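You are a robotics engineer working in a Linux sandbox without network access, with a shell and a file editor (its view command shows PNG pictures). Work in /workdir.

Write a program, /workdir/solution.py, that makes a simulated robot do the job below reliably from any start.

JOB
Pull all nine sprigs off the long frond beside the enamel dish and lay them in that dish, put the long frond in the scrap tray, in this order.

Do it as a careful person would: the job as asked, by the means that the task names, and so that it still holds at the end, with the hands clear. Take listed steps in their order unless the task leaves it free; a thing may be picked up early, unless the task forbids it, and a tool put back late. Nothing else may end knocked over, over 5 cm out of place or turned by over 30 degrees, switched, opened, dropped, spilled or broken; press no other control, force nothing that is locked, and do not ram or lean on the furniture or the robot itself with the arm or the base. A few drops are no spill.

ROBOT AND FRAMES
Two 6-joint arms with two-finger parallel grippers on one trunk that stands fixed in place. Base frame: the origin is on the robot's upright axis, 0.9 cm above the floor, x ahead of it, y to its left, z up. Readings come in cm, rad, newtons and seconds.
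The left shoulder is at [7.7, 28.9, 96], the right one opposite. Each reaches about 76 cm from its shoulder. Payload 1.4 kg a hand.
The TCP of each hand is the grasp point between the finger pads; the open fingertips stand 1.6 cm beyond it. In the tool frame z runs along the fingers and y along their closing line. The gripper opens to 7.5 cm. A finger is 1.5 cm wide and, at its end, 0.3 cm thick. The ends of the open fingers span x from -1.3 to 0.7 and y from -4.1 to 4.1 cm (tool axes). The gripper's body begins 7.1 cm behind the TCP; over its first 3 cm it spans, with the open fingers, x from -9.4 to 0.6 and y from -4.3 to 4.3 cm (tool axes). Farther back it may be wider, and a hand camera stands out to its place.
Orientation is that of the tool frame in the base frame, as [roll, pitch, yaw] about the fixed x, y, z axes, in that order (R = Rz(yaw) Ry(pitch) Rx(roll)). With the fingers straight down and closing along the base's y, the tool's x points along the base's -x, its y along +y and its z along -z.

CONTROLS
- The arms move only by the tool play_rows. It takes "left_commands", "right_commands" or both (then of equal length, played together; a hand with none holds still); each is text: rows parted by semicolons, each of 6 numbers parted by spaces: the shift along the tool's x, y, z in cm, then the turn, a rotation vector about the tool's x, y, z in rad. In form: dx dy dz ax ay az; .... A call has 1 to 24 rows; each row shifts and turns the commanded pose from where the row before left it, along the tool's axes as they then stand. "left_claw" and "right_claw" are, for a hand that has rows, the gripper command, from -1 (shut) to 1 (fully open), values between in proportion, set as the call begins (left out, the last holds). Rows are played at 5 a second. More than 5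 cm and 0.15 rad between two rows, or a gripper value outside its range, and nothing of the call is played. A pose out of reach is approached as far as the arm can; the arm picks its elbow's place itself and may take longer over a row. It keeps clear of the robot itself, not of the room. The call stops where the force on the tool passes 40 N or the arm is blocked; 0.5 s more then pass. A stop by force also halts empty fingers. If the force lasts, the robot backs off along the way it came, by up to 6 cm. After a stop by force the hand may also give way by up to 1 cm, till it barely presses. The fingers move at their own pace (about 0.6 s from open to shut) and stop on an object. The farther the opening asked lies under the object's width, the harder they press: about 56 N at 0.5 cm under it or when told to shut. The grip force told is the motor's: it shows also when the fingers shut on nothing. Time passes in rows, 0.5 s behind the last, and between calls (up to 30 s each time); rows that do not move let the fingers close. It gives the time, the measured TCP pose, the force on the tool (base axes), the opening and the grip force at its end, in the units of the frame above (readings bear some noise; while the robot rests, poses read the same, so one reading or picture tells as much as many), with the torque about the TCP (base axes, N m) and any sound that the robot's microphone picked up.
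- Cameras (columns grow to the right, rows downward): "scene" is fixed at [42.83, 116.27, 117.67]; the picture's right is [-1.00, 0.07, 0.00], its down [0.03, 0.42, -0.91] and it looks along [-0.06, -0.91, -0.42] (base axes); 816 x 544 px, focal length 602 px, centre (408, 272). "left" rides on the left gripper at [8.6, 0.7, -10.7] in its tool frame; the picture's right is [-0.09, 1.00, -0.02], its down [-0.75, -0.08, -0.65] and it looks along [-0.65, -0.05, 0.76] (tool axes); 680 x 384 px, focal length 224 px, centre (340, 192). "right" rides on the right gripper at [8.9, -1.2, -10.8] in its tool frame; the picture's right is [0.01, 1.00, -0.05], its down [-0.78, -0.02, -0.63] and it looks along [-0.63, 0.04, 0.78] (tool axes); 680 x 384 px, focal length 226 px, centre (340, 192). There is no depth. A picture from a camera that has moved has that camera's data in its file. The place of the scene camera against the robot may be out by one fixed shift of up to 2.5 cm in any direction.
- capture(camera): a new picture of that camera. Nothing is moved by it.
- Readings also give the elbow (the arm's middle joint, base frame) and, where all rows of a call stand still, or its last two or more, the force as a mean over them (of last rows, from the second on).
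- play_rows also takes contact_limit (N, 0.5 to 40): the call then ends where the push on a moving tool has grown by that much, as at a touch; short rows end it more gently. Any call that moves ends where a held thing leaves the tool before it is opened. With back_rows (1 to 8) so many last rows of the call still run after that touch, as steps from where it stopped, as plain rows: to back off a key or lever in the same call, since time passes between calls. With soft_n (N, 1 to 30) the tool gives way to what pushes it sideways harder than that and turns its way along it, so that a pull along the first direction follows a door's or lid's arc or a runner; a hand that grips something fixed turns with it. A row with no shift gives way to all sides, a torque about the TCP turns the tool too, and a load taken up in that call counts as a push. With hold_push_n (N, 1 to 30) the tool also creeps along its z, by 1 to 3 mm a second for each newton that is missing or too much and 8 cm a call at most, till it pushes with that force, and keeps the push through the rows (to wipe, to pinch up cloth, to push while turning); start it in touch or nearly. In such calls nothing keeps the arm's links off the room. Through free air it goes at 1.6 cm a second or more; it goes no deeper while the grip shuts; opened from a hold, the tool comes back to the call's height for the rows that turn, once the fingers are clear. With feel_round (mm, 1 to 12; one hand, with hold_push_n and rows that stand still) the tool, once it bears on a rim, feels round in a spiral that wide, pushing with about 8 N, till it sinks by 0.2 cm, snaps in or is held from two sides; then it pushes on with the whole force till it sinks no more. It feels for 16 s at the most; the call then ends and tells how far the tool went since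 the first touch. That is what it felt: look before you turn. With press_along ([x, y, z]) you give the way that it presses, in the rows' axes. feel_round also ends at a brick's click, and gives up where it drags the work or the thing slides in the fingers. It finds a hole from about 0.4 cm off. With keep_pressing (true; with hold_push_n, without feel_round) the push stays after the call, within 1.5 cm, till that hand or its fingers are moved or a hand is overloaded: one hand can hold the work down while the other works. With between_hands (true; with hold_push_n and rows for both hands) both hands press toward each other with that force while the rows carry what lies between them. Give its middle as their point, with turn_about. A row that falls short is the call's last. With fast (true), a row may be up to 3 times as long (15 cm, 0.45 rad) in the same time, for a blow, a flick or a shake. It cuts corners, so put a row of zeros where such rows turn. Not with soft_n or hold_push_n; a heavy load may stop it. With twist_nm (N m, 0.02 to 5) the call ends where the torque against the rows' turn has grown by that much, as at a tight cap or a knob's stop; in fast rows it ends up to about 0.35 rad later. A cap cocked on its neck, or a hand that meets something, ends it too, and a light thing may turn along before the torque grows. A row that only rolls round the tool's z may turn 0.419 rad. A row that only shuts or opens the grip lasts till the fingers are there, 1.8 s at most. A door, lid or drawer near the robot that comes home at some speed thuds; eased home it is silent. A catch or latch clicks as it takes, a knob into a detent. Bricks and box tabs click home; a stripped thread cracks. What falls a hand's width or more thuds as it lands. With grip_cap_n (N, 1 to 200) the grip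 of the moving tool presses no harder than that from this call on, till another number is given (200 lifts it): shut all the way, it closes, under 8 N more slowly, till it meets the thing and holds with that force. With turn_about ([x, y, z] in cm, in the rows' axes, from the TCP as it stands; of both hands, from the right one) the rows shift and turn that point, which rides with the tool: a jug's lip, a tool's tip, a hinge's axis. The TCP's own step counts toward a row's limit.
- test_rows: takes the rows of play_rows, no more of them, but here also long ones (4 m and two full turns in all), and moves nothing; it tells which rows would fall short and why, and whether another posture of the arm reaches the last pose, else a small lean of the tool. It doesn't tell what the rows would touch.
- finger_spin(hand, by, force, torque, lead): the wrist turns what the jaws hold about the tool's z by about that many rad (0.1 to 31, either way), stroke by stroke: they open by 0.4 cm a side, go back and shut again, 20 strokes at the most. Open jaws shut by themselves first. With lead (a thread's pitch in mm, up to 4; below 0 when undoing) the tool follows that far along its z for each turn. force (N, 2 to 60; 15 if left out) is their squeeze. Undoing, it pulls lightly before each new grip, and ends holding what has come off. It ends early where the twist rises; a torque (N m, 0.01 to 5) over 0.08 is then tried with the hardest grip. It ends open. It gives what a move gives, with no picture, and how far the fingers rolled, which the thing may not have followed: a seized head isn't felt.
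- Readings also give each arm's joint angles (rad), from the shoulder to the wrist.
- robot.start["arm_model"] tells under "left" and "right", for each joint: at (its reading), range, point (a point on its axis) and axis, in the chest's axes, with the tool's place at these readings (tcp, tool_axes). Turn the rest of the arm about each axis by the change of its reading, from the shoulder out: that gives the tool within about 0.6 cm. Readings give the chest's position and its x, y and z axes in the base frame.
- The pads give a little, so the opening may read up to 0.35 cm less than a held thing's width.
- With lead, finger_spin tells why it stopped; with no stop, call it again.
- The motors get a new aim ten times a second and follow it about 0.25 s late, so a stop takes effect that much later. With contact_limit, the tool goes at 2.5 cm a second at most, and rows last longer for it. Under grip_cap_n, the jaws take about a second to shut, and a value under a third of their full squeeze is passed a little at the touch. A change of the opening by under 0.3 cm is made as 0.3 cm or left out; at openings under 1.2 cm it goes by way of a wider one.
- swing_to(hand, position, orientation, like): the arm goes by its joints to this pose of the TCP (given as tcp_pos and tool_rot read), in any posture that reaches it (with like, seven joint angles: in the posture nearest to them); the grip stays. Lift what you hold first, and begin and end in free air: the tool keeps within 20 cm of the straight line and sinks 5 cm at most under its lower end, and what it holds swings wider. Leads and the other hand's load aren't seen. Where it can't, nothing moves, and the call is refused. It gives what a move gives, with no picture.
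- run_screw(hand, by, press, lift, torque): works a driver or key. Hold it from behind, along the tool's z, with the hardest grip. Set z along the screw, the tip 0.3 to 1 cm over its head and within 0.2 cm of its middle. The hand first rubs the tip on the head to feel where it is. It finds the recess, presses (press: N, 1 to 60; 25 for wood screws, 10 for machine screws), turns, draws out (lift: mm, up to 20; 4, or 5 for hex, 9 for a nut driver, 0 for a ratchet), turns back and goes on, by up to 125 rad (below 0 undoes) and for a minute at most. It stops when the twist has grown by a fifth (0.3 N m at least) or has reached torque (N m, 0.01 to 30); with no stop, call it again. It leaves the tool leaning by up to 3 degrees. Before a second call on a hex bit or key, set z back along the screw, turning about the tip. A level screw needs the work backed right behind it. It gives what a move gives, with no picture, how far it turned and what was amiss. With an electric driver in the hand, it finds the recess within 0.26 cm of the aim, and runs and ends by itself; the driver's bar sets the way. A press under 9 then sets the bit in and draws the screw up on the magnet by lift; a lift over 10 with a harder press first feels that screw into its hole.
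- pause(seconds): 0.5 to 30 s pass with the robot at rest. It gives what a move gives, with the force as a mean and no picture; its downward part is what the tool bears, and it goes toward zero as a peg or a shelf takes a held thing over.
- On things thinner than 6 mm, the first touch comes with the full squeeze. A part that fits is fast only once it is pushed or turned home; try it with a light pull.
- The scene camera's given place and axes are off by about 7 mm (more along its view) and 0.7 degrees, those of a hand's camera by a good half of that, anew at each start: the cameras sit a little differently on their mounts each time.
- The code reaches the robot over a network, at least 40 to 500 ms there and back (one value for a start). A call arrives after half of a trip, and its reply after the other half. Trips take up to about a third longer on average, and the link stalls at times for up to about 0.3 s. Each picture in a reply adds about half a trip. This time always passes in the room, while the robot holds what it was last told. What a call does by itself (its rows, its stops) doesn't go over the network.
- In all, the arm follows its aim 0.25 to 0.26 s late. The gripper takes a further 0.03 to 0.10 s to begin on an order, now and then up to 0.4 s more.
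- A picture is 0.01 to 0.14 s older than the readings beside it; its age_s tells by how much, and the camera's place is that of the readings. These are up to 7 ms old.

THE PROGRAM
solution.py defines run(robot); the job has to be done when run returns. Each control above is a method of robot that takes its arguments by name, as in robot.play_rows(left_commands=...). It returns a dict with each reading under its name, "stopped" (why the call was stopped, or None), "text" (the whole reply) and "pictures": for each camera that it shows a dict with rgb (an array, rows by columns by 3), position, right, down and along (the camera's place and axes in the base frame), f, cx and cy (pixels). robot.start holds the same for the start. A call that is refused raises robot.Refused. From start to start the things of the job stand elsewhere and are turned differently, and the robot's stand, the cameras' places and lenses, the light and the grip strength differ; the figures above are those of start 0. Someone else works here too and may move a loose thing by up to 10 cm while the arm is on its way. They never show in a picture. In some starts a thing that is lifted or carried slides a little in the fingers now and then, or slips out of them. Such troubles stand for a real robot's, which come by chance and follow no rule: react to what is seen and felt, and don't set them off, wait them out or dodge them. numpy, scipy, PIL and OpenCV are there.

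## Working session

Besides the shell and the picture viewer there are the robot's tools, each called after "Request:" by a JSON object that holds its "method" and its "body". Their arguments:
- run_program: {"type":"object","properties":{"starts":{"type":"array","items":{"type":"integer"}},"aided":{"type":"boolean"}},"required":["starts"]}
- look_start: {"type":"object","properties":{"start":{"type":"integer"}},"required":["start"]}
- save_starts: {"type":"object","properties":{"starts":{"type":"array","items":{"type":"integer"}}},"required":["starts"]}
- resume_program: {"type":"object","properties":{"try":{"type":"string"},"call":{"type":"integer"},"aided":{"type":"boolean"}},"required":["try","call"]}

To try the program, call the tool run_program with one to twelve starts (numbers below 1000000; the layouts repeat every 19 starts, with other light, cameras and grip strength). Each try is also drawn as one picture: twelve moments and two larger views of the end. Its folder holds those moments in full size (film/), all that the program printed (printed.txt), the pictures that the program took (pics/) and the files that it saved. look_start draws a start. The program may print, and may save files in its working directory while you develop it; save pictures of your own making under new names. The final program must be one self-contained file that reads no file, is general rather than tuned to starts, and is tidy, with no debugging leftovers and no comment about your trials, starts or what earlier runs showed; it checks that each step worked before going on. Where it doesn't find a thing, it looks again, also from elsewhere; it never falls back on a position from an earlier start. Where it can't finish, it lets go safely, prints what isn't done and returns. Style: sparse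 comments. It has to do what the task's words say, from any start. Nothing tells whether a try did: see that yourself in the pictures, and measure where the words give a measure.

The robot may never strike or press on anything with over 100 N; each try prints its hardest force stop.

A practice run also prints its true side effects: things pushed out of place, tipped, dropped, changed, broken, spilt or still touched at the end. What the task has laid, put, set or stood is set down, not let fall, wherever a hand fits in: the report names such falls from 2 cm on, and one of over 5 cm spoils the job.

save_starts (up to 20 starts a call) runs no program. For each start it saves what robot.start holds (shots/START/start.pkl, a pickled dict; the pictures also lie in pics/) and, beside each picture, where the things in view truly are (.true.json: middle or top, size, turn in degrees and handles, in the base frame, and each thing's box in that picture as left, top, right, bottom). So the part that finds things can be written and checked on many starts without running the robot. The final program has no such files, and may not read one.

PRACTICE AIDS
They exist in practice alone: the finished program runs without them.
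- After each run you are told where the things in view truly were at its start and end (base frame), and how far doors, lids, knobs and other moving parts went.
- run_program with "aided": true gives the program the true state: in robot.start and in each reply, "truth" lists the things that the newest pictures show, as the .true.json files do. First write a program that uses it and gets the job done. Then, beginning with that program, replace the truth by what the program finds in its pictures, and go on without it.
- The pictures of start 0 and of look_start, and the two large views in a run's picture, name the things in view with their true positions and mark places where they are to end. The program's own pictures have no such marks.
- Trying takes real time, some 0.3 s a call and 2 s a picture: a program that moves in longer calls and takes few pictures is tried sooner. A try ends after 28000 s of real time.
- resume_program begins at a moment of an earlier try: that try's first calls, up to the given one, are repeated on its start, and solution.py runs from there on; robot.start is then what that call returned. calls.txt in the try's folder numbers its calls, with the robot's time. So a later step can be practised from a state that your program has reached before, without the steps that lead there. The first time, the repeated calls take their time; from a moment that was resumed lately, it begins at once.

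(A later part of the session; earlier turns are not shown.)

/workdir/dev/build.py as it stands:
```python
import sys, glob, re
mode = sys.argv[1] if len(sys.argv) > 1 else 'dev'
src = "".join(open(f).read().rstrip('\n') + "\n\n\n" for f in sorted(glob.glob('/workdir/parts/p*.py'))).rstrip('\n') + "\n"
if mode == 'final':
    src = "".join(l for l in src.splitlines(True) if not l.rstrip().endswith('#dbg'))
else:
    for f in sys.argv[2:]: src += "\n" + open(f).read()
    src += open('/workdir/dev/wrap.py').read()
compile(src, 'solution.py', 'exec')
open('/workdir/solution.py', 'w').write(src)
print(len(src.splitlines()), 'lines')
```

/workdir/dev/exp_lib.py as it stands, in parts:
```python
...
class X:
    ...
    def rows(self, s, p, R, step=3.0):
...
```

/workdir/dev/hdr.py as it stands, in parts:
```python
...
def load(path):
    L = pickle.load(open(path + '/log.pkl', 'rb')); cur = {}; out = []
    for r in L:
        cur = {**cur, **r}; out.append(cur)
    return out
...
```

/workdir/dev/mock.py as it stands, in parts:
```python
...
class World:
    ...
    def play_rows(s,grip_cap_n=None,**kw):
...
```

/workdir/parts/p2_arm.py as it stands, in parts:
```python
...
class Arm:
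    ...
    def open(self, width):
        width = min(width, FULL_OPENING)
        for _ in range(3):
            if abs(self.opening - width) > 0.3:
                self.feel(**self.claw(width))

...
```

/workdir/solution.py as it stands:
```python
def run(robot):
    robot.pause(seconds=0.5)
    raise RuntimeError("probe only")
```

Request:
{"method": "resume_program", "body": {"try": "072_start163", "call": 560, "aided": true}}

```text
start 163: the program crashed; ended at 762 s after 1 calls; force stops 0; side effects: long sprig broken; long frond is still touched; long sprig is still touched; picture: runs/073_start163/film.png
truly, at the start (base frame, cm): enamel dish middle [51.4, 29.6, 76.5], turned 93.0 degrees; leafy sprig middle [61.7, -18.7, 75.9], turned 110.0 degrees; leafy sprig middle [53.4, -22.2, 75.9], turned 110.0 degrees; leafy sprig middle [58.6, -11.8, 75.9], turned 110.0 degrees; leafy sprig middle [51.0, -14.9, 75.9], turned 110.0 degrees; leafy sprig middle [55.6, -4.7, 75.9], turned 110.0 degrees; leafy sprig middle [48.9, -6.9, 75.9], turned 110.0 degrees; leafy sprig middle [53.3, 1.5, 75.9], turned 110.0 degrees; leafy sprig middle [47.0, -0.1, 75.9], turned 110.0 degrees; leafy sprig middle [47.9, 5.6, 75.9], turned 110.0 degrees; long frond middle [55.0, -13.4, 75.3], turned 110.0 degrees; scrap tray top [53.1, 65.9, 75.4], turned 92.0 degrees
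truly, at the end (base frame, cm): enamel dish middle [51.5, 30.0, 76.5], turned 93.0 degrees; leafy sprig middle [49.8, 14.1, 81.0], turned 103.0 degrees; leafy sprig middle [41.2, 11.8, 80.6], turned 103.0 degrees; leafy sprig middle [47.8, 21.4, 81.0], turned 102.0 degrees; leafy sprig middle [56.7, 28.7, 76.3], turned 5.0 degrees; leafy sprig middle [54.3, 33.1, 76.3], turned 92.0 degrees; leafy sprig middle [47.0, 32.9, 76.3], turned 98.0 degrees; leafy sprig middle [51.3, 38.2, 76.3], turned 150.0 degrees; leafy sprig middle [55.3, 40.2, 76.3], turned 110.0 degrees; leafy sprig middle [46.4, 40.0, 76.3], turned 145.0 degrees; long frond middle [44.0, 20.3, 80.2], turned 103.0 degrees; scrap tray top [53.1, 65.9, 75.4], turned 92.0 degrees; steel bowl middle [82.0, 39.3, 81.6], turned 96.0 degrees
Traceback (most recent call last):
  File "solution.py", line 3, in run
    raise RuntimeError("probe only")
RuntimeError: probe only
```

Request:
{"method": "resume_program", "body": {"try": "072_start163", "call": 305, "aided": true}}

```text
start 163: the program crashed; ended at 412 s after 1 calls; force stops 0; side effects: long frond is still touched; picture: runs/074_start163/film.png
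truly, at the start (base frame, cm): enamel dish middle [51.4, 29.6, 76.5], turned 93.0 degrees; leafy sprig middle [61.7, -18.7, 75.9], turned 110.0 degrees; leafy sprig middle [53.4, -22.2, 75.9], turned 110.0 degrees; leafy sprig middle [58.6, -11.8, 75.9], turned 110.0 degrees; leafy sprig middle [51.0, -14.9, 75.9], turned 110.0 degrees; leafy sprig middle [55.6, -4.7, 75.9], turned 110.0 degrees; leafy sprig middle [48.9, -6.9, 75.9], turned 110.0 degrees; leafy sprig middle [53.3, 1.5, 75.9], turned 110.0 degrees; leafy sprig middle [47.0, -0.1, 75.9], turned 110.0 degrees; leafy sprig middle [47.9, 5.6, 75.9], turned 110.0 degrees; long frond middle [55.0, -13.4, 75.3], turned 110.0 degrees; scrap tray top [53.1, 65.9, 75.4], turned 92.0 degrees
truly, at the end (base frame, cm): enamel dish middle [51.5, 30.1, 76.5], turned 93.0 degrees; leafy sprig middle [56.4, -11.3, 80.6], turned 97.0 degrees; leafy sprig middle [47.6, -12.8, 80.5], turned 97.0 degrees; leafy sprig middle [55.1, -3.9, 80.7], turned 97.0 degrees; leafy sprig middle [46.9, -5.1, 80.6], turned 97.0 degrees; leafy sprig middle [53.8, 3.8, 80.8], turned 97.0 degrees; leafy sprig middle [46.8, 3.2, 80.7], turned 97.0 degrees; leafy sprig middle [50.4, 36.5, 76.3], turned 148.0 degrees; leafy sprig middle [54.6, 39.8, 76.3], turned 121.0 degrees; leafy sprig middle [46.4, 40.0, 76.3], turned 144.0 degrees; long frond middle [51.2, -4.5, 80.0], turned 97.0 degrees; scrap tray top [53.1, 65.9, 75.4], turned 92.0 degrees
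Traceback (most recent call last):
  File "solution.py", line 3, in run
    raise RuntimeError("probe only")
RuntimeError: probe only
```

Request:
{"method": "resume_program", "body": {"try": "072_start163", "call": 350, "aided": true}}

```text
start 163: the program crashed; ended at 465 s after 1 calls; force stops 0; side effects: long sprig broken; long frond is still touched; long sprig is still touched; picture: runs/075_start163/film.png
truly, at the start (base frame, cm): enamel dish middle [51.4, 29.6, 76.5], turned 93.0 degrees; leafy sprig middle [61.7, -18.7, 75.9], turned 110.0 degrees; leafy sprig middle [53.4, -22.2, 75.9], turned 110.0 degrees; leafy sprig middle [58.6, -11.8, 75.9], turned 110.0 degrees; leafy sprig middle [51.0, -14.9, 75.9], turned 110.0 degrees; leafy sprig middle [55.6, -4.7, 75.9], turned 110.0 degrees; leafy sprig middle [48.9, -6.9, 75.9], turned 110.0 degrees; leafy sprig middle [53.3, 1.5, 75.9], turned 110.0 degrees; leafy sprig middle [47.0, -0.1, 75.9], turned 110.0 degrees; leafy sprig middle [47.9, 5.6, 75.9], turned 110.0 degrees; long frond middle [55.0, -13.4, 75.3], turned 110.0 degrees; scrap tray top [53.1, 65.9, 75.4], turned 92.0 degrees
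truly, at the end (base frame, cm): enamel dish middle [51.5, 30.1, 76.5], turned 93.0 degrees; leafy sprig middle [55.4, -27.0, 79.9], turned 90.0 degrees; leafy sprig middle [46.5, -27.5, 80.0], turned 90.0 degrees; leafy sprig middle [54.9, -19.5, 80.0], turned 90.0 degrees; leafy sprig middle [46.7, -19.8, 80.1], turned 90.0 degrees; leafy sprig middle [54.5, -11.7, 80.2], turned 90.0 degrees; leafy sprig middle [44.7, 4.5, 81.1], turned 102.0 degrees; leafy sprig middle [50.4, 36.5, 76.3], turned 148.0 degrees; leafy sprig middle [54.6, 39.8, 76.3], turned 121.0 degrees; leafy sprig middle [46.4, 40.0, 76.3], turned 144.0 degrees; long frond middle [51.0, -19.7, 79.5], turned 90.0 degrees; scrap tray top [53.1, 65.9, 75.4], turned 92.0 degrees
Traceback (most recent call last):
  File "solution.py", line 3, in run
    raise RuntimeError("probe only")
RuntimeError: probe only
```

```bash
cd /workdir; cat > dev/t98.py <<'EOF'
import pickle,sys,numpy as np
run,*rs=sys.argv[1:]
L=pickle.load(open(f"/workdir/runs/{run.replace('_','_start')}/log.pkl",'rb'))
for ab in rs:
  a,b=map(int,ab.split(':'))
  for i in range(a,b):
    r=L[i]
    if 'left_tcp_pos' not in r: continue
    kw=r['call'][1]; claw=kw.get('left_claw'); rows=np.array([x.split() for x in (kw.get('left_commands') or kw['right_commands']).split(';')],float)
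    print(i,'ask %.2f'%((claw+1)*3.75) if claw is not None else 'move    ' if rows.any() else '        ',r['left_gripper_width'],r['left_gripper_force'],r['left_tcp_pos'][2],r['left_contact_force'],*[l for l in r['text'].splitlines() if l.startswith('heard')],'STOP'*bool(r['stopped']))
EOF
python3 dev/t98.py 072_163 309:326 359:368 383:400
```

```text
309 ask 5.06 4.96 0.0 80.55 [0.7, -0.3, 0.0] 
310 ask 4.76 4.67 0.4 80.54 [-0.3, 0.1, -1.0] 
311 ask 4.47 4.39 0.8 80.55 [-0.1, 0.3, 0.8] STOP
312 ask 4.19 3.93 4.2 80.55 [0.7, -0.3, -0.2] STOP
313          4.2 0.0 80.56 [-0.6, 0.2, 0.3] 
314          4.21 0.8 80.55 [-0.4, 0.8, -0.6] 
315          4.21 0.3 80.55 [0.0, -0.1, -0.1] 
316          4.21 0.4 80.55 [-0.2, 0.3, 0.1] 
317          4.21 0.8 80.55 [-0.2, -0.9, 0.5] 
318 ask 4.01 3.94 2.0 80.55 [0.6, 0.8, -1.1] STOP
319          3.94 1.7 80.55 [-0.2, 0.1, 0.3] 
320          3.94 1.5 80.55 [-0.1, -0.1, 0.0] 
321          3.94 1.7 80.55 [0.1, 0.5, 0.7] 
322          3.94 1.8 80.55 [0.4, 0.2, -0.6] 
323          3.94 1.3 80.55 [0.2, 0.5, -0.3] 
324 move     3.94 1.8 80.21 [1.4, -1.9, 1.0] 
325          3.94 1.8 80.19 [0.9, -1.7, 0.2] 
359 move     3.93 1.6 80.72 [-0.6, -0.3, 0.2] 
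360 move     3.93 1.3 80.46 [0.8, -0.1, 0.9] 
361 move     3.93 0.8 77.16 [-0.7, 0.6, 2.1] 
362          3.93 1.3 77.2 [0.0, 0.3, 2.0] 
363          3.93 1.1 77.2 [-0.2, 0.0, 1.5] 
364          3.93 1.6 77.2 [-0.5, -0.2, 2.2] 
365          3.93 0.7 77.2 [0.4, 0.2, 1.9] 
366          3.93 1.5 77.2 [-1.0, -0.7, 1.8] 
367 ask 6.19 6.22 0.0 77.23 [0.6, 0.1, 2.6] 
383 ask 5.83 5.8 0.1 79.81 [-0.3, 0.4, 0.2] 
384 ask 5.60 5.5 0.1 79.75 [0.1, -0.1, -0.2] 
385 ask 5.30 5.21 0.1 79.66 [-0.3, 0.9, 0.6] 
386 ask 5.01 4.9 0.9 79.66 [-0.7, 2.0, -0.8] 
387 ask 4.70 4.63 1.3 79.66 [-0.3, -0.2, -0.1] STOP
388          4.63 1.3 79.67 [-0.1, -0.3, 0.0] 
389          4.63 2.0 79.67 [0.9, 0.3, 1.5] 
390          4.63 1.5 79.67 [-0.2, 0.0, -0.9] 
391          4.63 1.3 79.67 [-0.2, 0.7, -0.1] 
392          4.63 1.6 79.67 [-0.7, -1.1, 0.2] 
393 move     4.65 1.6 79.26 [0.2, -0.3, -0.8] 
394          4.63 1.4 79.27 [0.2, -1.8, 0.6] 
395          4.63 1.3 79.27 [0.1, -0.9, -0.5] 
396          4.63 1.3 79.27 [1.3, -0.9, 0.1] 
397          4.63 1.6 79.27 [0.3, -1.2, -0.1] 
398          4.63 1.9 79.27 [0.8, -0.3, -1.2] 
399 move     4.63 1.3 79.82 [1.5, 0.6, -1.9] 
```

```bash
cd /workdir; python3 dev/build.py dev; cat > dev/t99.py <<'EOF'
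import pickle,sys,numpy as np,glob,os,collections
rows=[]
for run in sorted(glob.glob('runs/06[0-9]*')+glob.glob('runs/07[12]*')):
    if not os.path.exists(run+'/log.pkl'): continue
    L=pickle.load(open(run+'/log.pkl','rb'))
    for i in range(2,len(L)-5):
        r=L[i]; kw=r['call'][1]
        if kw.get('grip_cap_n')==200 and 'left_claw' in kw and 'left_gripper_width' in L[i-1]:
            w0=L[i-1]['left_gripper_width']; ask=(kw['left_claw']+1)*3.75
            rest=[]
            for j in range(i+1,i+6):
                if 'left_claw' in L[j]['call'][1] or 'left_gripper_width' not in L[j]: break
                rest.append((L[j]['left_gripper_width'],L[j]['left_gripper_force']))
            rest=np.median(rest,0) if rest else (np.nan,np.nan)
            rows.append((run[5:].replace('start',''),i,w0,L[i-1]['left_gripper_force'],ask,r['left_gripper_width'],r['left_gripper_force'],bool(r['stopped']),r['t']-L[i-1]['t'],*rest))
pickle.dump(rows,open('/tmp/steps.pkl','wb'))
c=collections.defaultdict(list)
for r in rows: c[r[0]].append(r)
for k,v in c.items():
    odd=[r for r in v if r[2]-r[5]>.38]
    print(k,len(v),'stops',sum(r[7] for r in v),'dt %.2f'%np.median([r[8] for r in v]),*[f"{r[1]}:{r[2]}>{r[5]}@{r[6]}>{r[9]}{'S'*r[7]}" for r in odd])
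EOF
python3 dev/t99.py
```

```text
1987 lines
060_141 42 stops 8 dt 1.20 581:7.5>5.8@0.3>5.8
060_142 15 stops 10 dt 0.90
060_143 68 stops 6 dt 0.90
060_147 18 stops 12 dt 0.90
060_148 17 stops 7 dt 1.00
060_150 17 stops 9 dt 1.00
061_141 18 stops 12 dt 1.10
061_143 10 stops 6 dt 1.10
061_144 11 stops 11 dt 1.20
061_145 14 stops 0 dt 1.30
061_146 9 stops 3 dt 0.90
061_149 4 stops 3 dt 1.20 251:4.5>4.07@3.2>4.26S
062_141 32 stops 13 dt 1.20
062_143 32 stops 6 dt 1.10
062_144 28 stops 11 dt 1.20
062_145 30 stops 8 dt 1.25
062_146 30 stops 5 dt 1.00
062_149 32 stops 3 dt 1.40
063_141 25 stops 8 dt 1.20
063_145 18 stops 4 dt 1.10
063_146 19 stops 3 dt 0.90
063_149 23 stops 0 dt 1.50
066_141 26 stops 6 dt 1.40
066_145 29 stops 4 dt 1.30
066_149 42 stops 1 dt 1.20 568:4.9>4.52@1.5>4.52
066_151 35 stops 3 dt 1.30
066_152 32 stops 4 dt 1.35
066_153 18 stops 6 dt 1.00
069_141 38 stops 8 dt 1.40
069_145 29 stops 6 dt 1.00
069_149 57 stops 3 dt 1.50
069_151 40 stops 6 dt 1.30
069_152 35 stops 5 dt 1.10
069_154 48 stops 7 dt 1.20
071_141 53 stops 9 dt 1.40
071_145 44 stops 7 dt 1.30
071_149 46 stops 0 dt 1.50 354:4.85>4.46@1.5>4.46
071_151 47 stops 8 dt 1.30
071_152 40 stops 7 dt 1.40
071_155 56 stops 8 dt 1.60
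072_156 51 stops 8 dt 1.40
072_157 62 stops 10 dt 1.00
072_158 43 stops 7 dt 1.40
072_159 46 stops 6 dt 1.40
072_160 46 stops 9 dt 1.40
072_161 54 stops 7 dt 0.90
072_162 59 stops 7 dt 1.00
072_163 45 stops 13 dt 1.50 312:4.39>3.93@4.2>4.21S 617:4.72>4.24@2.9>4.54S 690:4.67>4.21@4.4>4.49S
072_165 36 stops 7 dt 1.30
072_166 43 stops 3 dt 1.30
072_167 23 stops 0 dt 1.60
```

```bash
cd /workdir; cat > solution.py <<'EOF'
import pickle, numpy as np
def run(robot):
    L = pickle.load(open('/workdir/runs/072_start163/log.pkl', 'rb'))
    for i in range(306, 309):
        if L[i]['call'][0] == 'play_rows': r = robot.play_rows(**L[i]['call'][1])
    Z = '0 0 0 0 0 0'
    sign = 1
    for name, rows, opt in [('zero', Z, {}), ('tiny', '0 0 %.3f 0 0 0', {}), ('small', '0 0 %.2f 0 0 0', {}), ('turn', '0 0 0 0 %.4f 0', {}), ('fast', Z, dict(fast=True))]:
        for k in range(6):
            r = robot.play_rows(left_commands=Z, left_claw=(5.2 + 0.02 * k) / 3.75 - 1); o = []
            while r['left_gripper_width'] > 4.25 and len(o) < 7:
                t = r['t']; sign = -sign
                row = rows % (sign * {'tiny': .01, 'small': .12, 'turn': .012}[name]) if '%' in rows else rows
                r = robot.play_rows(left_commands=row, left_claw=(r['left_gripper_width'] - 0.2) / 3.75 - 1, grip_cap_n=200, **opt)
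                a = f"{r['left_gripper_width']}@{r['left_gripper_force']}{'S' * bool(r['stopped'])}/{r['t'] - t:.1f}"
                r = robot.play_rows(left_commands=Z)
                o.append(a + f">{r['left_gripper_width']}{'S' * bool(r['stopped'])}")
            print(name, *o)
    raise RuntimeError('probe only')
EOF
```

```text
(no output)
```

Request:
{"method": "resume_program", "body": {"try": "072_start163", "call": 305, "aided": true}}

```text
start 163: the program crashed; ended at 724 s after 272 calls; force stops 0; side effects: long sprig broken; long frond is still touched; long sprig is still touched; picture: runs/076_start163/film.png
truly, at the start (base frame, cm): enamel dish middle [51.4, 29.6, 76.5], turned 93.0 degrees; leafy sprig middle [61.7, -18.7, 75.9], turned 110.0 degrees; leafy sprig middle [53.4, -22.2, 75.9], turned 110.0 degrees; leafy sprig middle [58.6, -11.8, 75.9], turned 110.0 degrees; leafy sprig middle [51.0, -14.9, 75.9], turned 110.0 degrees; leafy sprig middle [55.6, -4.7, 75.9], turned 110.0 degrees; leafy sprig middle [48.9, -6.9, 75.9], turned 110.0 degrees; leafy sprig middle [53.3, 1.5, 75.9], turned 110.0 degrees; leafy sprig middle [47.0, -0.1, 75.9], turned 110.0 degrees; leafy sprig middle [47.9, 5.6, 75.9], turned 110.0 degrees; long frond middle [55.0, -13.4, 75.3], turned 110.0 degrees; scrap tray top [53.1, 65.9, 75.4], turned 92.0 degrees
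truly, at the end (base frame, cm): enamel dish middle [51.5, 30.1, 76.5], turned 93.0 degrees; leafy sprig middle [56.4, -11.3, 80.4], turned 96.0 degrees; leafy sprig middle [47.6, -12.8, 80.4], turned 96.0 degrees; leafy sprig middle [55.1, -3.9, 80.4], turned 96.0 degrees; leafy sprig middle [47.0, -5.1, 80.4], turned 96.0 degrees; leafy sprig middle [53.9, 3.8, 80.4], turned 96.0 degrees; leafy sprig middle [46.9, 3.2, 80.3], turned 97.0 degrees; leafy sprig middle [50.4, 36.5, 76.3], turned 148.0 degrees; leafy sprig middle [54.6, 39.8, 76.3], turned 121.0 degrees; leafy sprig middle [46.4, 40.0, 76.3], turned 144.0 degrees; long frond middle [51.3, -4.5, 79.8], turned 96.0 degrees; scrap tray top [53.1, 65.9, 75.4], turned 92.0 degrees
1.5>4.99 4.69@0.3/1.0>4.69 4.42@1.2/1.0>4.41 4.15@2.3S/1.2>4.15
zero 4.96@0.1/1.0>4.96 4.67@0.7/1.0>4.67 4.39@1.4/1.0>4.39 4.14@2.3S/1.2>4.14
zero 4.94@0.0/1.0>4.94 4.65@0.6/1.6>4.65 4.38@1.3S/1.3>4.38 4.19@1.1S/1.1>4.2
zero 4.99@0.1/1.5>4.99 4.69@0.0/1.0>4.69 4.39@0.6/1.5>4.39 4.12@2.1S/1.1>4.12
tiny 4.92@0.0/1.0>4.92 4.62@0.1/1.5>4.62 4.33@0.5/1.0>4.33 4.06@1.5S/1.1>4.06
tiny 4.96@0.1/1.0>4.96 4.67@0.0/1.0>4.67 4.37@0.4/1.5>4.37 4.09@2.0S/1.1>4.09
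tiny 4.98@0.1/1.6>4.98 4.68@0.1/1.5>4.68 4.39@0.3/1.5>4.39 4.11@1.3/1.6>4.11
tiny 4.9@0.1/1.0>4.9 4.6@0.1/1.0>4.6 4.32@0.5/1.5>4.32 4.05@2.3S/1.2>4.05
tiny 4.95@0.2/1.0>4.95 4.65@0.0/1.5>4.65 4.35@0.4/1.6>4.35 4.08@1.2S/1.4>4.08
tiny 4.98@0.1/1.6>4.98 4.68@0.1/1.5>4.68 4.38@0.4/1.5>4.38 4.11@1.0S/1.2>4.09
small 4.9@0.0/1.0>4.9 4.6@0.0/1.5>4.6 4.3@0.0/1.1>4.3 4.04@1.4S/1.2>4.04
small 4.94@0.0/1.0>4.94 4.63@0.0/1.5>4.63 4.33@0.0/1.5>4.33 4.06@1.5S/1.3>4.06
small 4.96@0.1/1.6>4.96 4.67@0.1/1.5>4.67 4.38@0.1/1.0>4.38 4.09@1.1S/1.3>4.09
small 4.99@0.1/1.5>4.99 4.69@0.1/1.5>4.69 4.39@0.1/1.5>4.39 4.12@1.2S/1.2>4.12
small 5.03@0.1/1.0>5.03 4.72@0.0/1.0>4.72 4.42@0.0/1.6>4.42 4.15@1.5/1.0>4.14
small 5.04@0.0/1.5>5.04 4.74@0.1/1.5>4.74 4.44@0.0/1.4>4.44 4.17@1.1/1.5>4.15
turn 4.86@0.1/1.5>4.86 4.56@0.0/1.5>4.56 4.28@0.0/1.5>4.28 4.0@1.4S/1.1>4.0
turn 4.9@0.1/1.5>4.9 4.6@0.1/1.0>4.6 4.3@0.5/1.5>4.3 4.04@1.6S/1.2>4.04
turn 4.94@0.0/1.5>4.94 4.63@0.1/1.5>4.63 4.33@0.5/1.6>4.33 4.06@1.5S/1.2>4.06
turn 4.96@0.1/1.5>4.96 4.67@0.0/1.0>4.67 4.37@0.3/1.5>4.37 4.09@1.4S/1.1>4.09
turn 4.99@0.1/1.0>4.99 4.69@0.2/1.0>4.69 4.39@0.9/1.5>4.39 4.12@1.6S/1.2>4.12
turn 5.03@0.1/1.5>5.03 4.72@0.1/1.0>4.72 4.42@0.5/1.5>4.42 4.14@1.1/1.0>4.12
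fast 4.94@0.1/1.6>4.94 4.63@0.0/1.5>4.63 4.33@0.3/1.5>4.33 4.06@1.3S/1.2>4.06
fast 4.96@0.0/1.0>4.96 4.67@0.1/1.5>4.67 4.37@0.4/1.6>4.37 4.09@1.6S/1.1>4.09
fast 4.9@0.1/1.0>4.9 4.6@0.0/1.4>4.6 4.32@1.2/1.0>4.3 4.06@2.6S/1.2>4.04
fast 4.94@0.1/1.5>4.94 4.63@0.0/1.5>4.63 4.35@0.9/1.0>4.35 4.09@2.6S/1.3>4.08
fast 4.98@0.0/1.0>4.98 4.68@0.1/1.5>4.68 4.38@0.1/1.0>4.38 4.12@2.2S/1.2>4.11
fast 5.01@0.1/1.4>5.01 4.71@0.0/1.0>4.71 4.41@0.0/1.5>4.41 4.14@1.8/1.5>4.12
Traceback (most recent call last):
  File "solution.py", line 19, in run
    raise RuntimeError('probe only')
RuntimeError: probe only
```

```bash
cd /workdir; head -5 runs/076_start163/printed.txt; python3 - <<'EOF'
import pickle,numpy as np,collections
R=pickle.load(open('/tmp/steps.pkl','rb'))
S=[r for r in R if r[7]]
print(collections.Counter((round(r[2]-r[4],2),round(r[2]-r[5],2)) for r in S if r[0]>'062').most_common())
print([ (r[0],r[1],r[2],r[5],r[6],float(r[9]),float(r[10]),round(r[8],1)) for r in S if r[2]-r[5]<.23 and r[0]>'062'])
print([ (r[0],r[1],r[2],r[5],r[6],float(r[9]),float(r[10]),round(r[8],1)) for r in R if abs(r[9]-r[5])>.06])
print(sorted([(float(r[10]),r[0],r[1]) for r in R if r[10]>2.4])[::-1])
EOF
```

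```text
zero 4.96@0.0/1.7>4.96 4.67@0.2/1.6>4.67 4.39@0.8S/1.2>4.39 3.94@4.2S/1.2>4.2
zero 4.9@0.1/1.5>4.9 4.6@0.5/1.0>4.6 4.33@1.7S/1.2>4.33 4.09@2.7S/1.3>4.09
zero 4.99@0.2/1.5>4.99 4.69@0.3/1.0>4.69 4.42@1.2/1.0>4.41 4.15@2.3S/1.2>4.15
zero 4.96@0.1/1.0>4.96 4.67@0.7/1.0>4.67 4.39@1.4/1.0>4.39 4.14@2.3S/1.2>4.14
zero 4.94@0.0/1.0>4.94 4.65@0.6/1.6>4.65 4.38@1.3S/1.3>4.38 4.19@1.1S/1.1>4.2
[((0.2, 0.27), 79), ((0.2, 0.26), 53), ((0.2, 0.28), 50), ((0.2, 0.29), 13), ((0.2, 0.25), 12), ((0.2, 0.3), 7), ((0.2, 0.24), 3), ((0.2, 0.23), 3), ((0.2, 0.36), 3), ((0.2, 0.19), 2), ((0.2, 0.31), 2), ((0.2, 0.46), 2), ((0.2, 0.17), 1), ((0.2, 0.22), 1), ((0.2, 0.2), 1), ((0.2, 0.35), 1), ((0.2, 0.18), 1), ((0.2, 0.48), 1), ((0.2, 0.15), 1)]
[('062_143', 399, 4.72, 4.49, 2.7, 4.49, 2.9, 1.2), ('062_149', 358, 4.41, 4.22, 0.1, 4.24, 1.1, 1.0), ('062_149', 558, 4.5, 4.33, 0.0, 4.29, 1.0, 1.2), ('066_149', 250, 4.31, 4.12, 0.1, 4.14, 0.8, 1.2), ('069_154', 138, 4.71, 4.49, 0.1, 4.51, 1.1, 1.2), ('069_154', 507, 5.0, 4.8, 0.0, nan, nan, 1.0), ('069_154', 626, 4.6, 4.42, 0.2, 4.42, 0.1, 1.1), ('072_157', 439, 4.6, 4.37, 1.5, 4.37, 1.7, 1.0), ('072_166', 377, 4.62, 4.47, 0.0, 4.41, 1.2, 1.0)]
[('060_142', 420, 4.62, 4.45, 0.0, 4.39, 1.3, 0.9), ('061_141', 156, 4.13, 3.93, 0.0, 3.87, 0.9, 1.1), ('061_149', 251, 4.5, 4.07, 3.2, 4.26, 1.9, 1.2), ('062_146', 235, 4.21, 3.94, 3.8, 4.04, 0.5, 0.8), ('069_154', 206, 4.37, 4.21, 0.8, 4.14, 0.9, 1.4), ('071_149', 346, 4.96, 4.58, 1.0, 4.73, 1.1, 1.2), ('072_163', 312, 4.39, 3.93, 4.2, 4.21, 0.4, 1.2), ('072_163', 617, 4.72, 4.24, 2.9, 4.54, 0.9, 1.2), ('072_163', 690, 4.67, 4.21, 4.4, 4.49, 0.8, 1.2)]
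[(4.2, '072_166', 75), (3.9, '061_146', 471), (3.9, '061_146', 117), (3.8, '062_149', 205), (3.7, '061_146', 248), (3.6, '061_144', 117), (3.5, '062_149', 259), (3.4, '061_141', 160), (3.3, '072_165', 84), (3.3, '062_149', 562), (3.3, '061_145', 81), (3.3, '061_144', 347), (3.3, '060_150', 133), (3.2, '063_146', 569), (3.1, '061_141', 446), (3.0, '063_146', 417), (3.0, '062_146', 84), (3.0, '061_146', 429), (3.0, '061_141', 339), (3.0, '061_141', 249), (3.0, '060_150', 234), (3.0, '060_150', 83), (3.0, '060_147', 316), (3.0, '060_142', 294), (2.9, '062_143', 399), (2.9, '061_144', 430), (2.9, '061_144', 213), (2.9, '061_143', 194), (2.9, '061_141', 115), (2.8, '071_145', 295), (2.8, '062_141', 410), (2.8, '061_149', 129), (2.8, '061_141', 200), (2.7, '072_165', 384), (2.7, '071_149', 523), (2.7, '071_141', 528), (2.7, '069_154', 90), (2.7, '062_141', 561), (2.7, '062_141', 140), (2.7, '060_147', 219), (2.6, '071_141', 74), (2.6, '069_154', 319), (2.6, '066_149', 514), (2.6, '062_149', 507), (2.6, '062_149', 418), (2.6, '062_146', 139), (2.6, '062_145', 568), (2.6, '062_145', 414), (2.6, '062_145', 148), (2.6, '060_148', 352), (2.6, '060_148', 258), (2.6, '060_148', 212), (2.6, '060_147', 173), (2.5, '062_145', 259), (2.5, '060_150', 185), (2.5, '060_141', 601)]
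```

```bash
cd /workdir; python3 dev/build.py dev; python3 - <<'EOF'
import pickle,numpy as np,collections
R=[r for r in pickle.load(open('/tmp/steps.pkl','rb')) if r[0]>'062']
print(collections.Counter((round(r[2]-r[4],2),round(r[2]-r[5],2)) for r in R if not r[7]).most_common())
for r in R:
    d=r[2]-r[5]
    if not .225<d<.335: print(*[round(float(x),2) if not isinstance(x,(str,bool)) else x for x in r])
EOF
```

```text
1987 lines
[((0.2, 0.3), 377), ((0.2, 0.28), 227), ((0.2, 0.29), 200), ((0.2, 0.31), 179), ((0.2, 0.27), 75), ((0.2, 0.26), 28), ((0.2, 0.36), 24), ((0.2, 0.32), 18), ((0.2, 0.0), 15), ((0.2, 0.38), 15), ((0.23, 0.0), 14), ((0.21, 0.0), 12), ((0.2, 0.17), 11), ((0.2, 0.34), 10), ((0.2, 0.21), 7), ((0.2, 0.37), 6), ((0.24, 0.3), 3), ((0.2, 0.18), 3), ((0.2, 0.22), 3), ((0.2, 0.19), 3), ((0.24, 0.32), 3), ((0.24, 0.31), 3), ((0.24, 0.33), 3), ((0.2, 0.35), 2), ((0.2, 0.2), 2), ((0.22, 0.0), 2), ((0.25, 0.31), 2), ((0.2, 0.33), 2), ((0.2, 0.25), 1), ((0.21, 0.32), 1), ((0.2, 0.16), 1), ((0.31, 0.3), 1), ((0.32, 0.3), 1), ((0.2, 0.39), 1), ((0.2, 0.15), 1)]
062_143 276.0 5.12 0.1 4.92 5.12 0.1 False 0.9 5.12 0.1
062_143 280.0 5.12 0.1 4.91 5.12 0.0 False 0.9 5.12 0.1
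062_143 284.0 5.12 0.1 4.89 5.12 0.1 False 0.9 5.12 0.0
062_143 332.0 5.02 0.1 4.82 5.02 0.0 False 0.9 5.02 0.0
062_143 336.0 5.02 0.0 4.8 5.02 0.0 False 0.9 5.02 0.1
062_143 340.0 5.02 0.1 4.79 5.02 0.0 False 0.9 5.02 0.0
062_146 84.0 4.3 0.8 4.1 3.96 2.8 False 0.8 3.96 3.0
062_146 393.0 4.72 1.1 4.52 4.54 1.5 False 1.5 4.54 1.5
062_146 503.0 4.69 0.5 4.49 4.47 0.1 False 1.5 4.47 0.1
062_146 553.0 4.72 0.4 4.52 4.37 2.3 False 0.9 4.37 2.3
062_149 83.0 4.5 0.1 4.3 4.12 1.4 False 1.3 4.12 1.4
062_149 133.0 4.71 0.4 4.51 4.33 1.2 False 1.0 4.33 1.7
062_149 185.0 4.5 0.2 4.3 4.12 1.0 False 1.3 4.12 1.1
062_149 189.0 4.12 1.1 3.92 3.95 1.7 False 1.7 3.93 0.7
062_149 193.0 3.93 0.7 3.73 3.74 1.2 False 1.7 3.72 1.0
062_149 197.0 3.72 0.6 3.52 3.55 1.8 False 1.7 3.53 1.3
062_149 201.0 3.53 1.3 3.33 3.36 1.0 False 1.7 3.36 1.2
062_149 205.0 3.36 1.4 3.16 3.02 3.5 False 1.0 3.02 3.8
062_149 259.0 4.12 1.2 3.92 3.78 3.2 False 1.2 3.78 3.5
062_149 308.0 4.69 0.5 4.49 4.35 2.2 False 1.0 4.35 2.4
062_149 354.0 4.58 1.3 4.38 4.41 1.7 False 1.7 4.41 1.0
062_149 358.0 4.41 1.3 4.21 4.22 0.1 True 1.0 4.24 1.1
062_149 410.0 4.77 0.6 4.57 4.6 1.7 False 1.7 4.6 1.5
062_149 418.0 4.58 0.7 4.38 4.24 2.7 False 1.0 4.24 2.6
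062_149 503.0 4.71 1.0 4.51 4.54 1.4 False 1.7 4.52 0.8
062_149 507.0 4.52 0.7 4.32 4.18 2.6 False 1.0 4.18 2.6
062_149 558.0 4.5 0.7 4.3 4.33 0.0 True 1.2 4.29 1.0
062_149 562.0 4.29 1.4 4.09 3.95 3.0 False 1.2 3.95 3.3
063_146 80.0 4.5 0.3 4.3 4.12 1.3 False 0.9 4.12 1.8
063_146 261.0 4.41 0.7 4.21 4.24 0.0 False 1.5 4.24 0.7
063_146 417.0 4.6 0.9 4.4 4.24 2.3 False 0.8 4.26 3.0
063_146 569.0 4.63 1.5 4.43 4.29 2.9 False 0.9 4.29 3.2
063_146 635.0 4.69 0.5 4.49 4.33 2.5 False 0.8 4.33 2.0
063_149 91.0 4.31 0.5 4.11 3.95 2.1 False 1.2 3.95 2.4
063_149 155.0 4.67 0.7 4.47 4.29 1.9 False 1.0 4.29 1.7
063_149 214.0 4.41 0.7 4.21 4.05 2.9 False 1.2 4.05 1.9
063_149 278.0 4.31 0.8 4.11 4.1 0.6 False 1.7 4.1 1.2
063_149 290.0 4.1 0.6 3.9 3.9 0.1 False 1.7 3.9 0.0
063_149 454.0 4.64 0.7 4.44 4.26 2.2 False 1.2 4.28 1.9
063_149 566.0 4.88 0.4 4.68 4.71 1.7 False 1.7 4.69 1.2
063_149 585.0 4.69 0.4 4.49 4.33 2.2 False 1.2 4.33 2.3
066_149 131.0 4.71 0.9 4.51 4.35 1.5 False 1.2 4.35 1.9
066_149 179.0 4.41 0.3 4.21 4.05 1.2 False 1.2 4.05 2.0
066_149 250.0 4.31 1.0 4.11 4.12 0.1 True 1.2 4.14 0.8
066_149 307.0 4.85 1.2 4.65 4.48 2.0 False 1.2 4.48 2.1
066_149 405.0 4.79 0.9 4.59 4.43 1.4 False 1.2 4.43 1.9
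066_149 456.0 4.9 0.9 4.7 4.54 2.6 False 1.2 4.54 2.2
066_149 514.0 4.67 0.6 4.47 4.31 1.8 False 1.2 4.31 2.6
066_149 568.0 4.9 0.4 4.7 4.52 1.5 False 1.2 4.52 1.2
066_149 668.0 4.62 0.4 4.42 4.41 0.6 False 1.8 4.41 1.4
066_151 83.0 4.5 1.1 4.3 4.12 2.0 False 1.0 4.12 1.5
066_151 201.0 4.4 0.3 4.2 4.03 1.7 False 0.9 4.03 1.7
066_151 323.0 4.8 0.6 4.6 4.59 1.9 False 1.5 4.59 1.4
066_151 584.0 5.12 0.1 4.92 5.12 0.0 False 0.9 nan nan
066_151 585.0 5.12 0.0 4.91 5.12 0.1 False 0.9 nan nan
066_151 586.0 5.12 0.1 4.89 5.12 0.0 False 0.9 nan nan
066_151 588.0 4.8 0.2 4.6 4.43 1.8 False 1.1 4.43 1.8
069_149 76.0 4.41 0.8 4.21 4.05 1.8 False 1.2 4.05 2.0
069_149 131.0 4.52 0.9 4.32 4.14 2.9 False 1.0 4.14 2.2
069_149 178.0 4.41 0.3 4.21 4.05 1.7 False 1.1 4.05 2.0
069_149 239.0 4.41 0.4 4.21 4.03 1.0 False 1.2 4.03 1.4
069_149 273.0 4.2 0.3 4.0 3.99 0.6 False 1.7 3.97 0.4
069_149 354.0 4.62 0.9 4.42 4.45 1.4 False 1.7 nan nan
069_149 506.0 4.75 1.0 4.55 4.39 2.3 False 1.0 4.39 2.0
069_149 562.0 4.71 0.2 4.51 4.52 1.1 False 1.5 4.52 0.7
069_149 581.0 4.5 0.1 4.3 4.28 0.2 False 1.7 4.28 0.0
069_151 80.0 4.5 0.7 4.3 4.12 1.2 False 1.0 4.12 1.8
069_151 212.0 4.37 0.8 4.17 4.19 0.5 False 1.6 4.19 0.3
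069_151 441.0 5.12 0.0 4.92 5.12 0.1 False 0.9 nan nan
069_151 444.0 4.53 1.5 4.33 4.31 1.2 False 1.5 4.31 1.0
069_154 82.0 4.5 0.6 4.3 4.14 2.0 False 1.1 4.14 1.2
069_154 90.0 4.35 0.4 4.15 4.0 2.1 False 1.2 4.0 2.7
069_154 138.0 4.71 0.7 4.51 4.49 0.1 True 1.2 4.51 1.1
069_154 146.0 4.63 0.4 4.43 4.43 0.8 False 1.8 4.44 0.8
069_154 164.0 4.43 0.2 4.23 4.07 2.5 True 0.9 4.06 2.0
069_154 206.0 4.37 0.1 4.17 4.21 0.8 False 1.4 4.14 0.9
069_154 214.0 4.25 0.7 4.05 3.88 1.6 False 1.3 3.89 1.5
069_154 262.0 4.39 1.1 4.19 4.22 0.8 False 1.4 4.24 1.1
069_154 319.0 4.92 0.8 4.72 4.56 2.5 False 1.2 4.56 2.6
069_154 388.0 4.9 0.8 4.7 4.53 1.6 False 1.2 4.53 2.1
069_154 507.0 5.0 0.3 4.8 4.8 0.0 True 1.0 nan nan
069_154 508.0 4.8 0.0 4.6 4.61 1.5 False 1.7 4.61 1.2
069_154 516.0 4.81 0.6 4.61 4.46 2.0 True 1.0 4.46 1.6
069_154 572.0 4.75 1.0 4.55 4.39 2.1 True 0.9 4.39 2.1
069_154 626.0 4.6 0.6 4.4 4.42 0.2 True 1.1 4.42 0.1
069_154 632.0 4.41 0.4 4.21 4.2 1.6 False 1.6 4.19 1.3
071_149 86.0 4.33 0.6 4.13 3.97 1.9 False 1.2 3.97 2.3
071_149 166.0 4.67 0.3 4.47 4.31 1.9 False 1.0 4.31 2.0
071_149 215.0 4.5 0.7 4.3 4.12 1.8 False 1.3 4.14 1.5
071_149 346.0 4.96 0.4 4.76 4.58 1.0 False 1.2 4.73 1.1
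071_149 354.0 4.85 0.6 4.65 4.46 1.5 False 1.2 4.46 1.8
071_149 412.0 4.6 0.7 4.4 4.24 1.7 False 1.0 4.24 2.2
071_149 515.0 4.86 0.8 4.66 4.65 6.6 False 1.8 4.65 0.9
071_149 523.0 4.77 0.4 4.57 4.41 2.9 False 1.2 4.41 2.7
071_149 588.0 4.73 0.4 4.53 4.37 2.1 False 1.2 4.37 2.0
071_149 648.0 4.69 0.4 4.49 4.52 1.8 False 1.7 4.52 1.3
071_151 91.0 5.12 0.0 4.92 5.12 0.2 False 0.8 nan nan
071_151 92.0 5.12 0.2 4.91 5.12 0.1 False 0.9 nan nan
071_151 93.0 5.12 0.1 4.89 5.12 0.1 False 0.9 nan nan
071_151 96.0 4.5 0.1 4.3 4.12 1.5 False 1.1 4.12 1.4
071_151 259.0 4.46 0.8 4.26 4.09 2.1 False 0.9 4.09 1.9
071_151 636.0 4.9 0.5 4.7 4.56 1.9 False 1.1 4.56 2.2
071_155 241.0 5.02 0.1 4.82 5.02 0.1 False 1.2 nan nan
071_155 242.0 5.02 0.1 4.8 5.02 0.0 False 1.2 nan nan
071_155 243.0 5.02 0.0 4.79 5.02 0.1 False 1.2 nan nan
071_155 313.0 5.02 0.1 4.82 5.02 0.1 False 1.2 nan nan
071_155 314.0 5.02 0.1 4.8 5.02 0.1 False 1.2 nan nan
071_155 315.0 5.02 0.1 4.79 5.02 0.1 False 1.1 nan nan
071_155 366.0 2.93 0.0 2.73 2.93 0.0 False 1.1 2.93 0.1
071_155 372.0 2.93 0.1 2.71 2.93 0.2 False 1.2 2.93 0.1
071_155 378.0 2.93 0.0 2.7 2.93 0.0 False 1.1 2.93 0.0
072_156 374.0 5.1 0.0 4.9 4.92 0.9 False 2.1 4.92 0.7
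072_157 165.0 4.49 0.0 4.29 4.49 0.0 False 0.9 nan nan
072_157 166.0 4.49 0.0 4.28 4.49 0.1 False 0.8 nan nan
072_157 167.0 4.49 0.1 4.26 4.49 0.0 False 0.9 nan nan
072_157 186.0 3.59 0.0 3.39 3.59 0.0 False 0.8 3.59 0.1
072_157 192.0 3.59 0.0 3.37 3.59 0.1 False 0.9 3.59 0.1
072_157 198.0 3.59 0.1 3.36 3.59 0.0 False 0.8 3.59 0.1
072_157 603.0 5.5 0.0 5.3 5.5 0.1 False 0.9 nan nan
072_157 604.0 5.5 0.1 5.29 5.5 0.1 False 0.8 nan nan
072_157 605.0 5.5 0.1 5.27 5.5 0.0 False 0.9 nan nan
072_159 73.0 4.5 0.5 4.3 4.12 1.3 False 1.2 4.12 1.2
072_161 74.0 5.02 0.1 4.82 5.02 0.0 False 0.9 nan nan
072_161 75.0 5.02 0.0 4.8 5.02 0.1 False 0.9 nan nan
072_161 76.0 5.02 0.1 4.79 5.02 0.0 False 0.9 nan nan
072_161 206.0 5.02 0.0 4.82 5.02 0.0 False 0.9 nan nan
072_161 207.0 5.02 0.0 4.8 5.02 0.1 False 0.9 nan nan
072_161 208.0 5.02 0.1 4.79 5.02 0.0 False 0.9 nan nan
072_161 439.0 5.02 0.1 4.82 5.02 0.1 False 0.9 nan nan
072_161 440.0 5.02 0.1 4.8 5.02 0.0 False 0.9 nan nan
072_161 441.0 5.02 0.0 4.79 5.02 0.1 False 0.9 nan nan
072_161 599.0 5.12 0.1 4.92 5.12 0.1 False 0.8 nan nan
072_161 600.0 5.12 0.1 4.91 5.12 0.1 False 0.9 nan nan
072_161 601.0 5.12 0.1 4.89 5.12 0.1 False 0.9 nan nan
072_163 312.0 4.39 0.8 4.19 3.93 4.2 True 1.2 4.21 0.4
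072_163 617.0 4.72 0.9 4.52 4.24 2.9 True 1.2 4.54 0.9
072_163 690.0 4.67 0.3 4.47 4.21 4.4 True 1.2 4.49 0.8
072_165 81.0 5.22 0.0 5.02 4.88 0.1 False 1.6 nan nan
072_166 74.0 4.5 0.0 4.3 4.14 1.5 False 1.0 nan nan
072_166 132.0 4.53 0.4 4.33 4.32 1.7 False 1.6 4.32 1.3
072_166 188.0 4.41 1.0 4.21 4.26 0.6 False 1.5 4.2 0.6
072_166 377.0 4.62 0.9 4.42 4.47 0.0 True 1.0 4.41 1.2
072_166 385.0 4.62 0.7 4.42 4.26 1.8 False 1.0 4.26 1.9
072_166 440.0 4.98 0.0 4.78 4.62 2.0 False 1.0 4.62 1.8
072_166 557.0 4.8 1.1 4.6 4.44 1.8 False 1.1 4.44 2.3
072_166 614.0 4.68 2.1 4.48 4.32 2.9 True 1.0 4.32 2.2
```

```bash
cd /workdir; cat > dev/probe.py <<'EOF'
import pickle, numpy as np
def run(robot):
    L = pickle.load(open('/workdir/runs/072_start163/log.pkl', 'rb'))
    for i in range(306, 309):
        if L[i]['call'][0] == 'play_rows': r = robot.play_rows(**L[i]['call'][1])
    Z = '0 0 0 0 0 0'
    for start, end in CYCLES:
        r = robot.play_rows(left_commands=Z, left_claw=start / 3.75 - 1); o = []
        while r['left_gripper_width'] > end and len(o) < 7:
            r = robot.play_rows(left_commands=Z, left_claw=(r['left_gripper_width'] - 0.2) / 3.75 - 1, grip_cap_n=200)
            a = f"{r['left_gripper_width']}@{r['left_gripper_force']}{'S' * bool(r['stopped'])}"
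            f = [(r := robot.play_rows(left_commands=Z))['left_gripper_force'] for _ in range(N)]
            o.append(a + f">{r['left_gripper_width']}@{np.mean(f):.1f}")
        print(*o)
    raise SystemExit(1)
EOF
(echo "CYCLES=[(5.2,4.25)];N=1"; cat dev/probe.py) > solution.py
```

```text
(no output)
```

Request:
{"method": "resume_program", "body": {"try": "072_start163", "call": 305, "aided": true}}

```text
start 163: the program crashed; ended at 423 s after 11 calls; force stops 0; side effects: long frond is still touched; long sprig is still touched; picture: runs/077_start163/film.png
truly, at the start (base frame, cm): enamel dish middle [51.4, 29.6, 76.5], turned 93.0 degrees; leafy sprig middle [61.7, -18.7, 75.9], turned 110.0 degrees; leafy sprig middle [53.4, -22.2, 75.9], turned 110.0 degrees; leafy sprig middle [58.6, -11.8, 75.9], turned 110.0 degrees; leafy sprig middle [51.0, -14.9, 75.9], turned 110.0 degrees; leafy sprig middle [55.6, -4.7, 75.9], turned 110.0 degrees; leafy sprig middle [48.9, -6.9, 75.9], turned 110.0 degrees; leafy sprig middle [53.3, 1.5, 75.9], turned 110.0 degrees; leafy sprig middle [47.0, -0.1, 75.9], turned 110.0 degrees; leafy sprig middle [47.9, 5.6, 75.9], turned 110.0 degrees; long frond middle [55.0, -13.4, 75.3], turned 110.0 degrees; scrap tray top [53.1, 65.9, 75.4], turned 92.0 degrees
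truly, at the end (base frame, cm): enamel dish middle [51.5, 30.1, 76.5], turned 93.0 degrees; leafy sprig middle [56.4, -11.3, 80.6], turned 97.0 degrees; leafy sprig middle [47.6, -12.8, 80.5], turned 97.0 degrees; leafy sprig middle [55.1, -3.9, 80.6], turned 97.0 degrees; leafy sprig middle [46.9, -5.1, 80.6], turned 97.0 degrees; leafy sprig middle [53.9, 3.8, 80.7], turned 97.0 degrees; leafy sprig middle [46.8, 3.2, 80.7], turned 97.0 degrees; leafy sprig middle [50.4, 36.5, 76.3], turned 148.0 degrees; leafy sprig middle [54.6, 39.8, 76.3], turned 121.0 degrees; leafy sprig middle [46.4, 40.0, 76.3], turned 144.0 degrees; long frond middle [51.2, -4.5, 80.0], turned 97.0 degrees; scrap tray top [53.1, 65.9, 75.4], turned 92.0 degrees
4.96@0.0>4.96@0.1 4.68@0.1>4.68@0.8 4.44@1.4S>4.46@1.3 4.19@1.7S>4.19@1.9
```

```bash
cd /workdir; (echo "CYCLES=[(5.2,4.0)];N=3"; cat dev/probe.py) > solution.py
```

```text
(no output)
```

Request:
{"method": "resume_program", "body": {"try": "072_start163", "call": 305, "aided": true}}

```text
start 163: the program crashed; ended at 435 s after 23 calls; force stops 0; side effects: long frond is still touched; long sprig is still touched; picture: runs/078_start163/film.png
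truly, at the start (base frame, cm): enamel dish middle [51.4, 29.6, 76.5], turned 93.0 degrees; leafy sprig middle [61.7, -18.7, 75.9], turned 110.0 degrees; leafy sprig middle [53.4, -22.2, 75.9], turned 110.0 degrees; leafy sprig middle [58.6, -11.8, 75.9], turned 110.0 degrees; leafy sprig middle [51.0, -14.9, 75.9], turned 110.0 degrees; leafy sprig middle [55.6, -4.7, 75.9], turned 110.0 degrees; leafy sprig middle [48.9, -6.9, 75.9], turned 110.0 degrees; leafy sprig middle [53.3, 1.5, 75.9], turned 110.0 degrees; leafy sprig middle [47.0, -0.1, 75.9], turned 110.0 degrees; leafy sprig middle [47.9, 5.6, 75.9], turned 110.0 degrees; long frond middle [55.0, -13.4, 75.3], turned 110.0 degrees; scrap tray top [53.1, 65.9, 75.4], turned 92.0 degrees
truly, at the end (base frame, cm): enamel dish middle [51.5, 30.1, 76.5], turned 93.0 degrees; leafy sprig middle [56.4, -11.3, 80.6], turned 97.0 degrees; leafy sprig middle [47.6, -12.8, 80.5], turned 97.0 degrees; leafy sprig middle [55.1, -3.9, 80.6], turned 97.0 degrees; leafy sprig middle [46.9, -5.1, 80.6], turned 97.0 degrees; leafy sprig middle [53.9, 3.8, 80.7], turned 97.0 degrees; leafy sprig middle [46.8, 3.2, 80.7], turned 97.0 degrees; leafy sprig middle [50.4, 36.5, 76.3], turned 148.0 degrees; leafy sprig middle [54.6, 39.8, 76.3], turned 121.0 degrees; leafy sprig middle [46.4, 40.0, 76.3], turned 144.0 degrees; long frond middle [51.2, -4.5, 80.0], turned 97.0 degrees; scrap tray top [53.1, 65.9, 75.4], turned 92.0 degrees
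4.96@0.0>4.96@0.1 4.68@0.1>4.68@0.4 4.39@1.5S>4.39@1.1 4.15@2.8S>4.14@2.4 3.93@4.4>3.93@4.6
```

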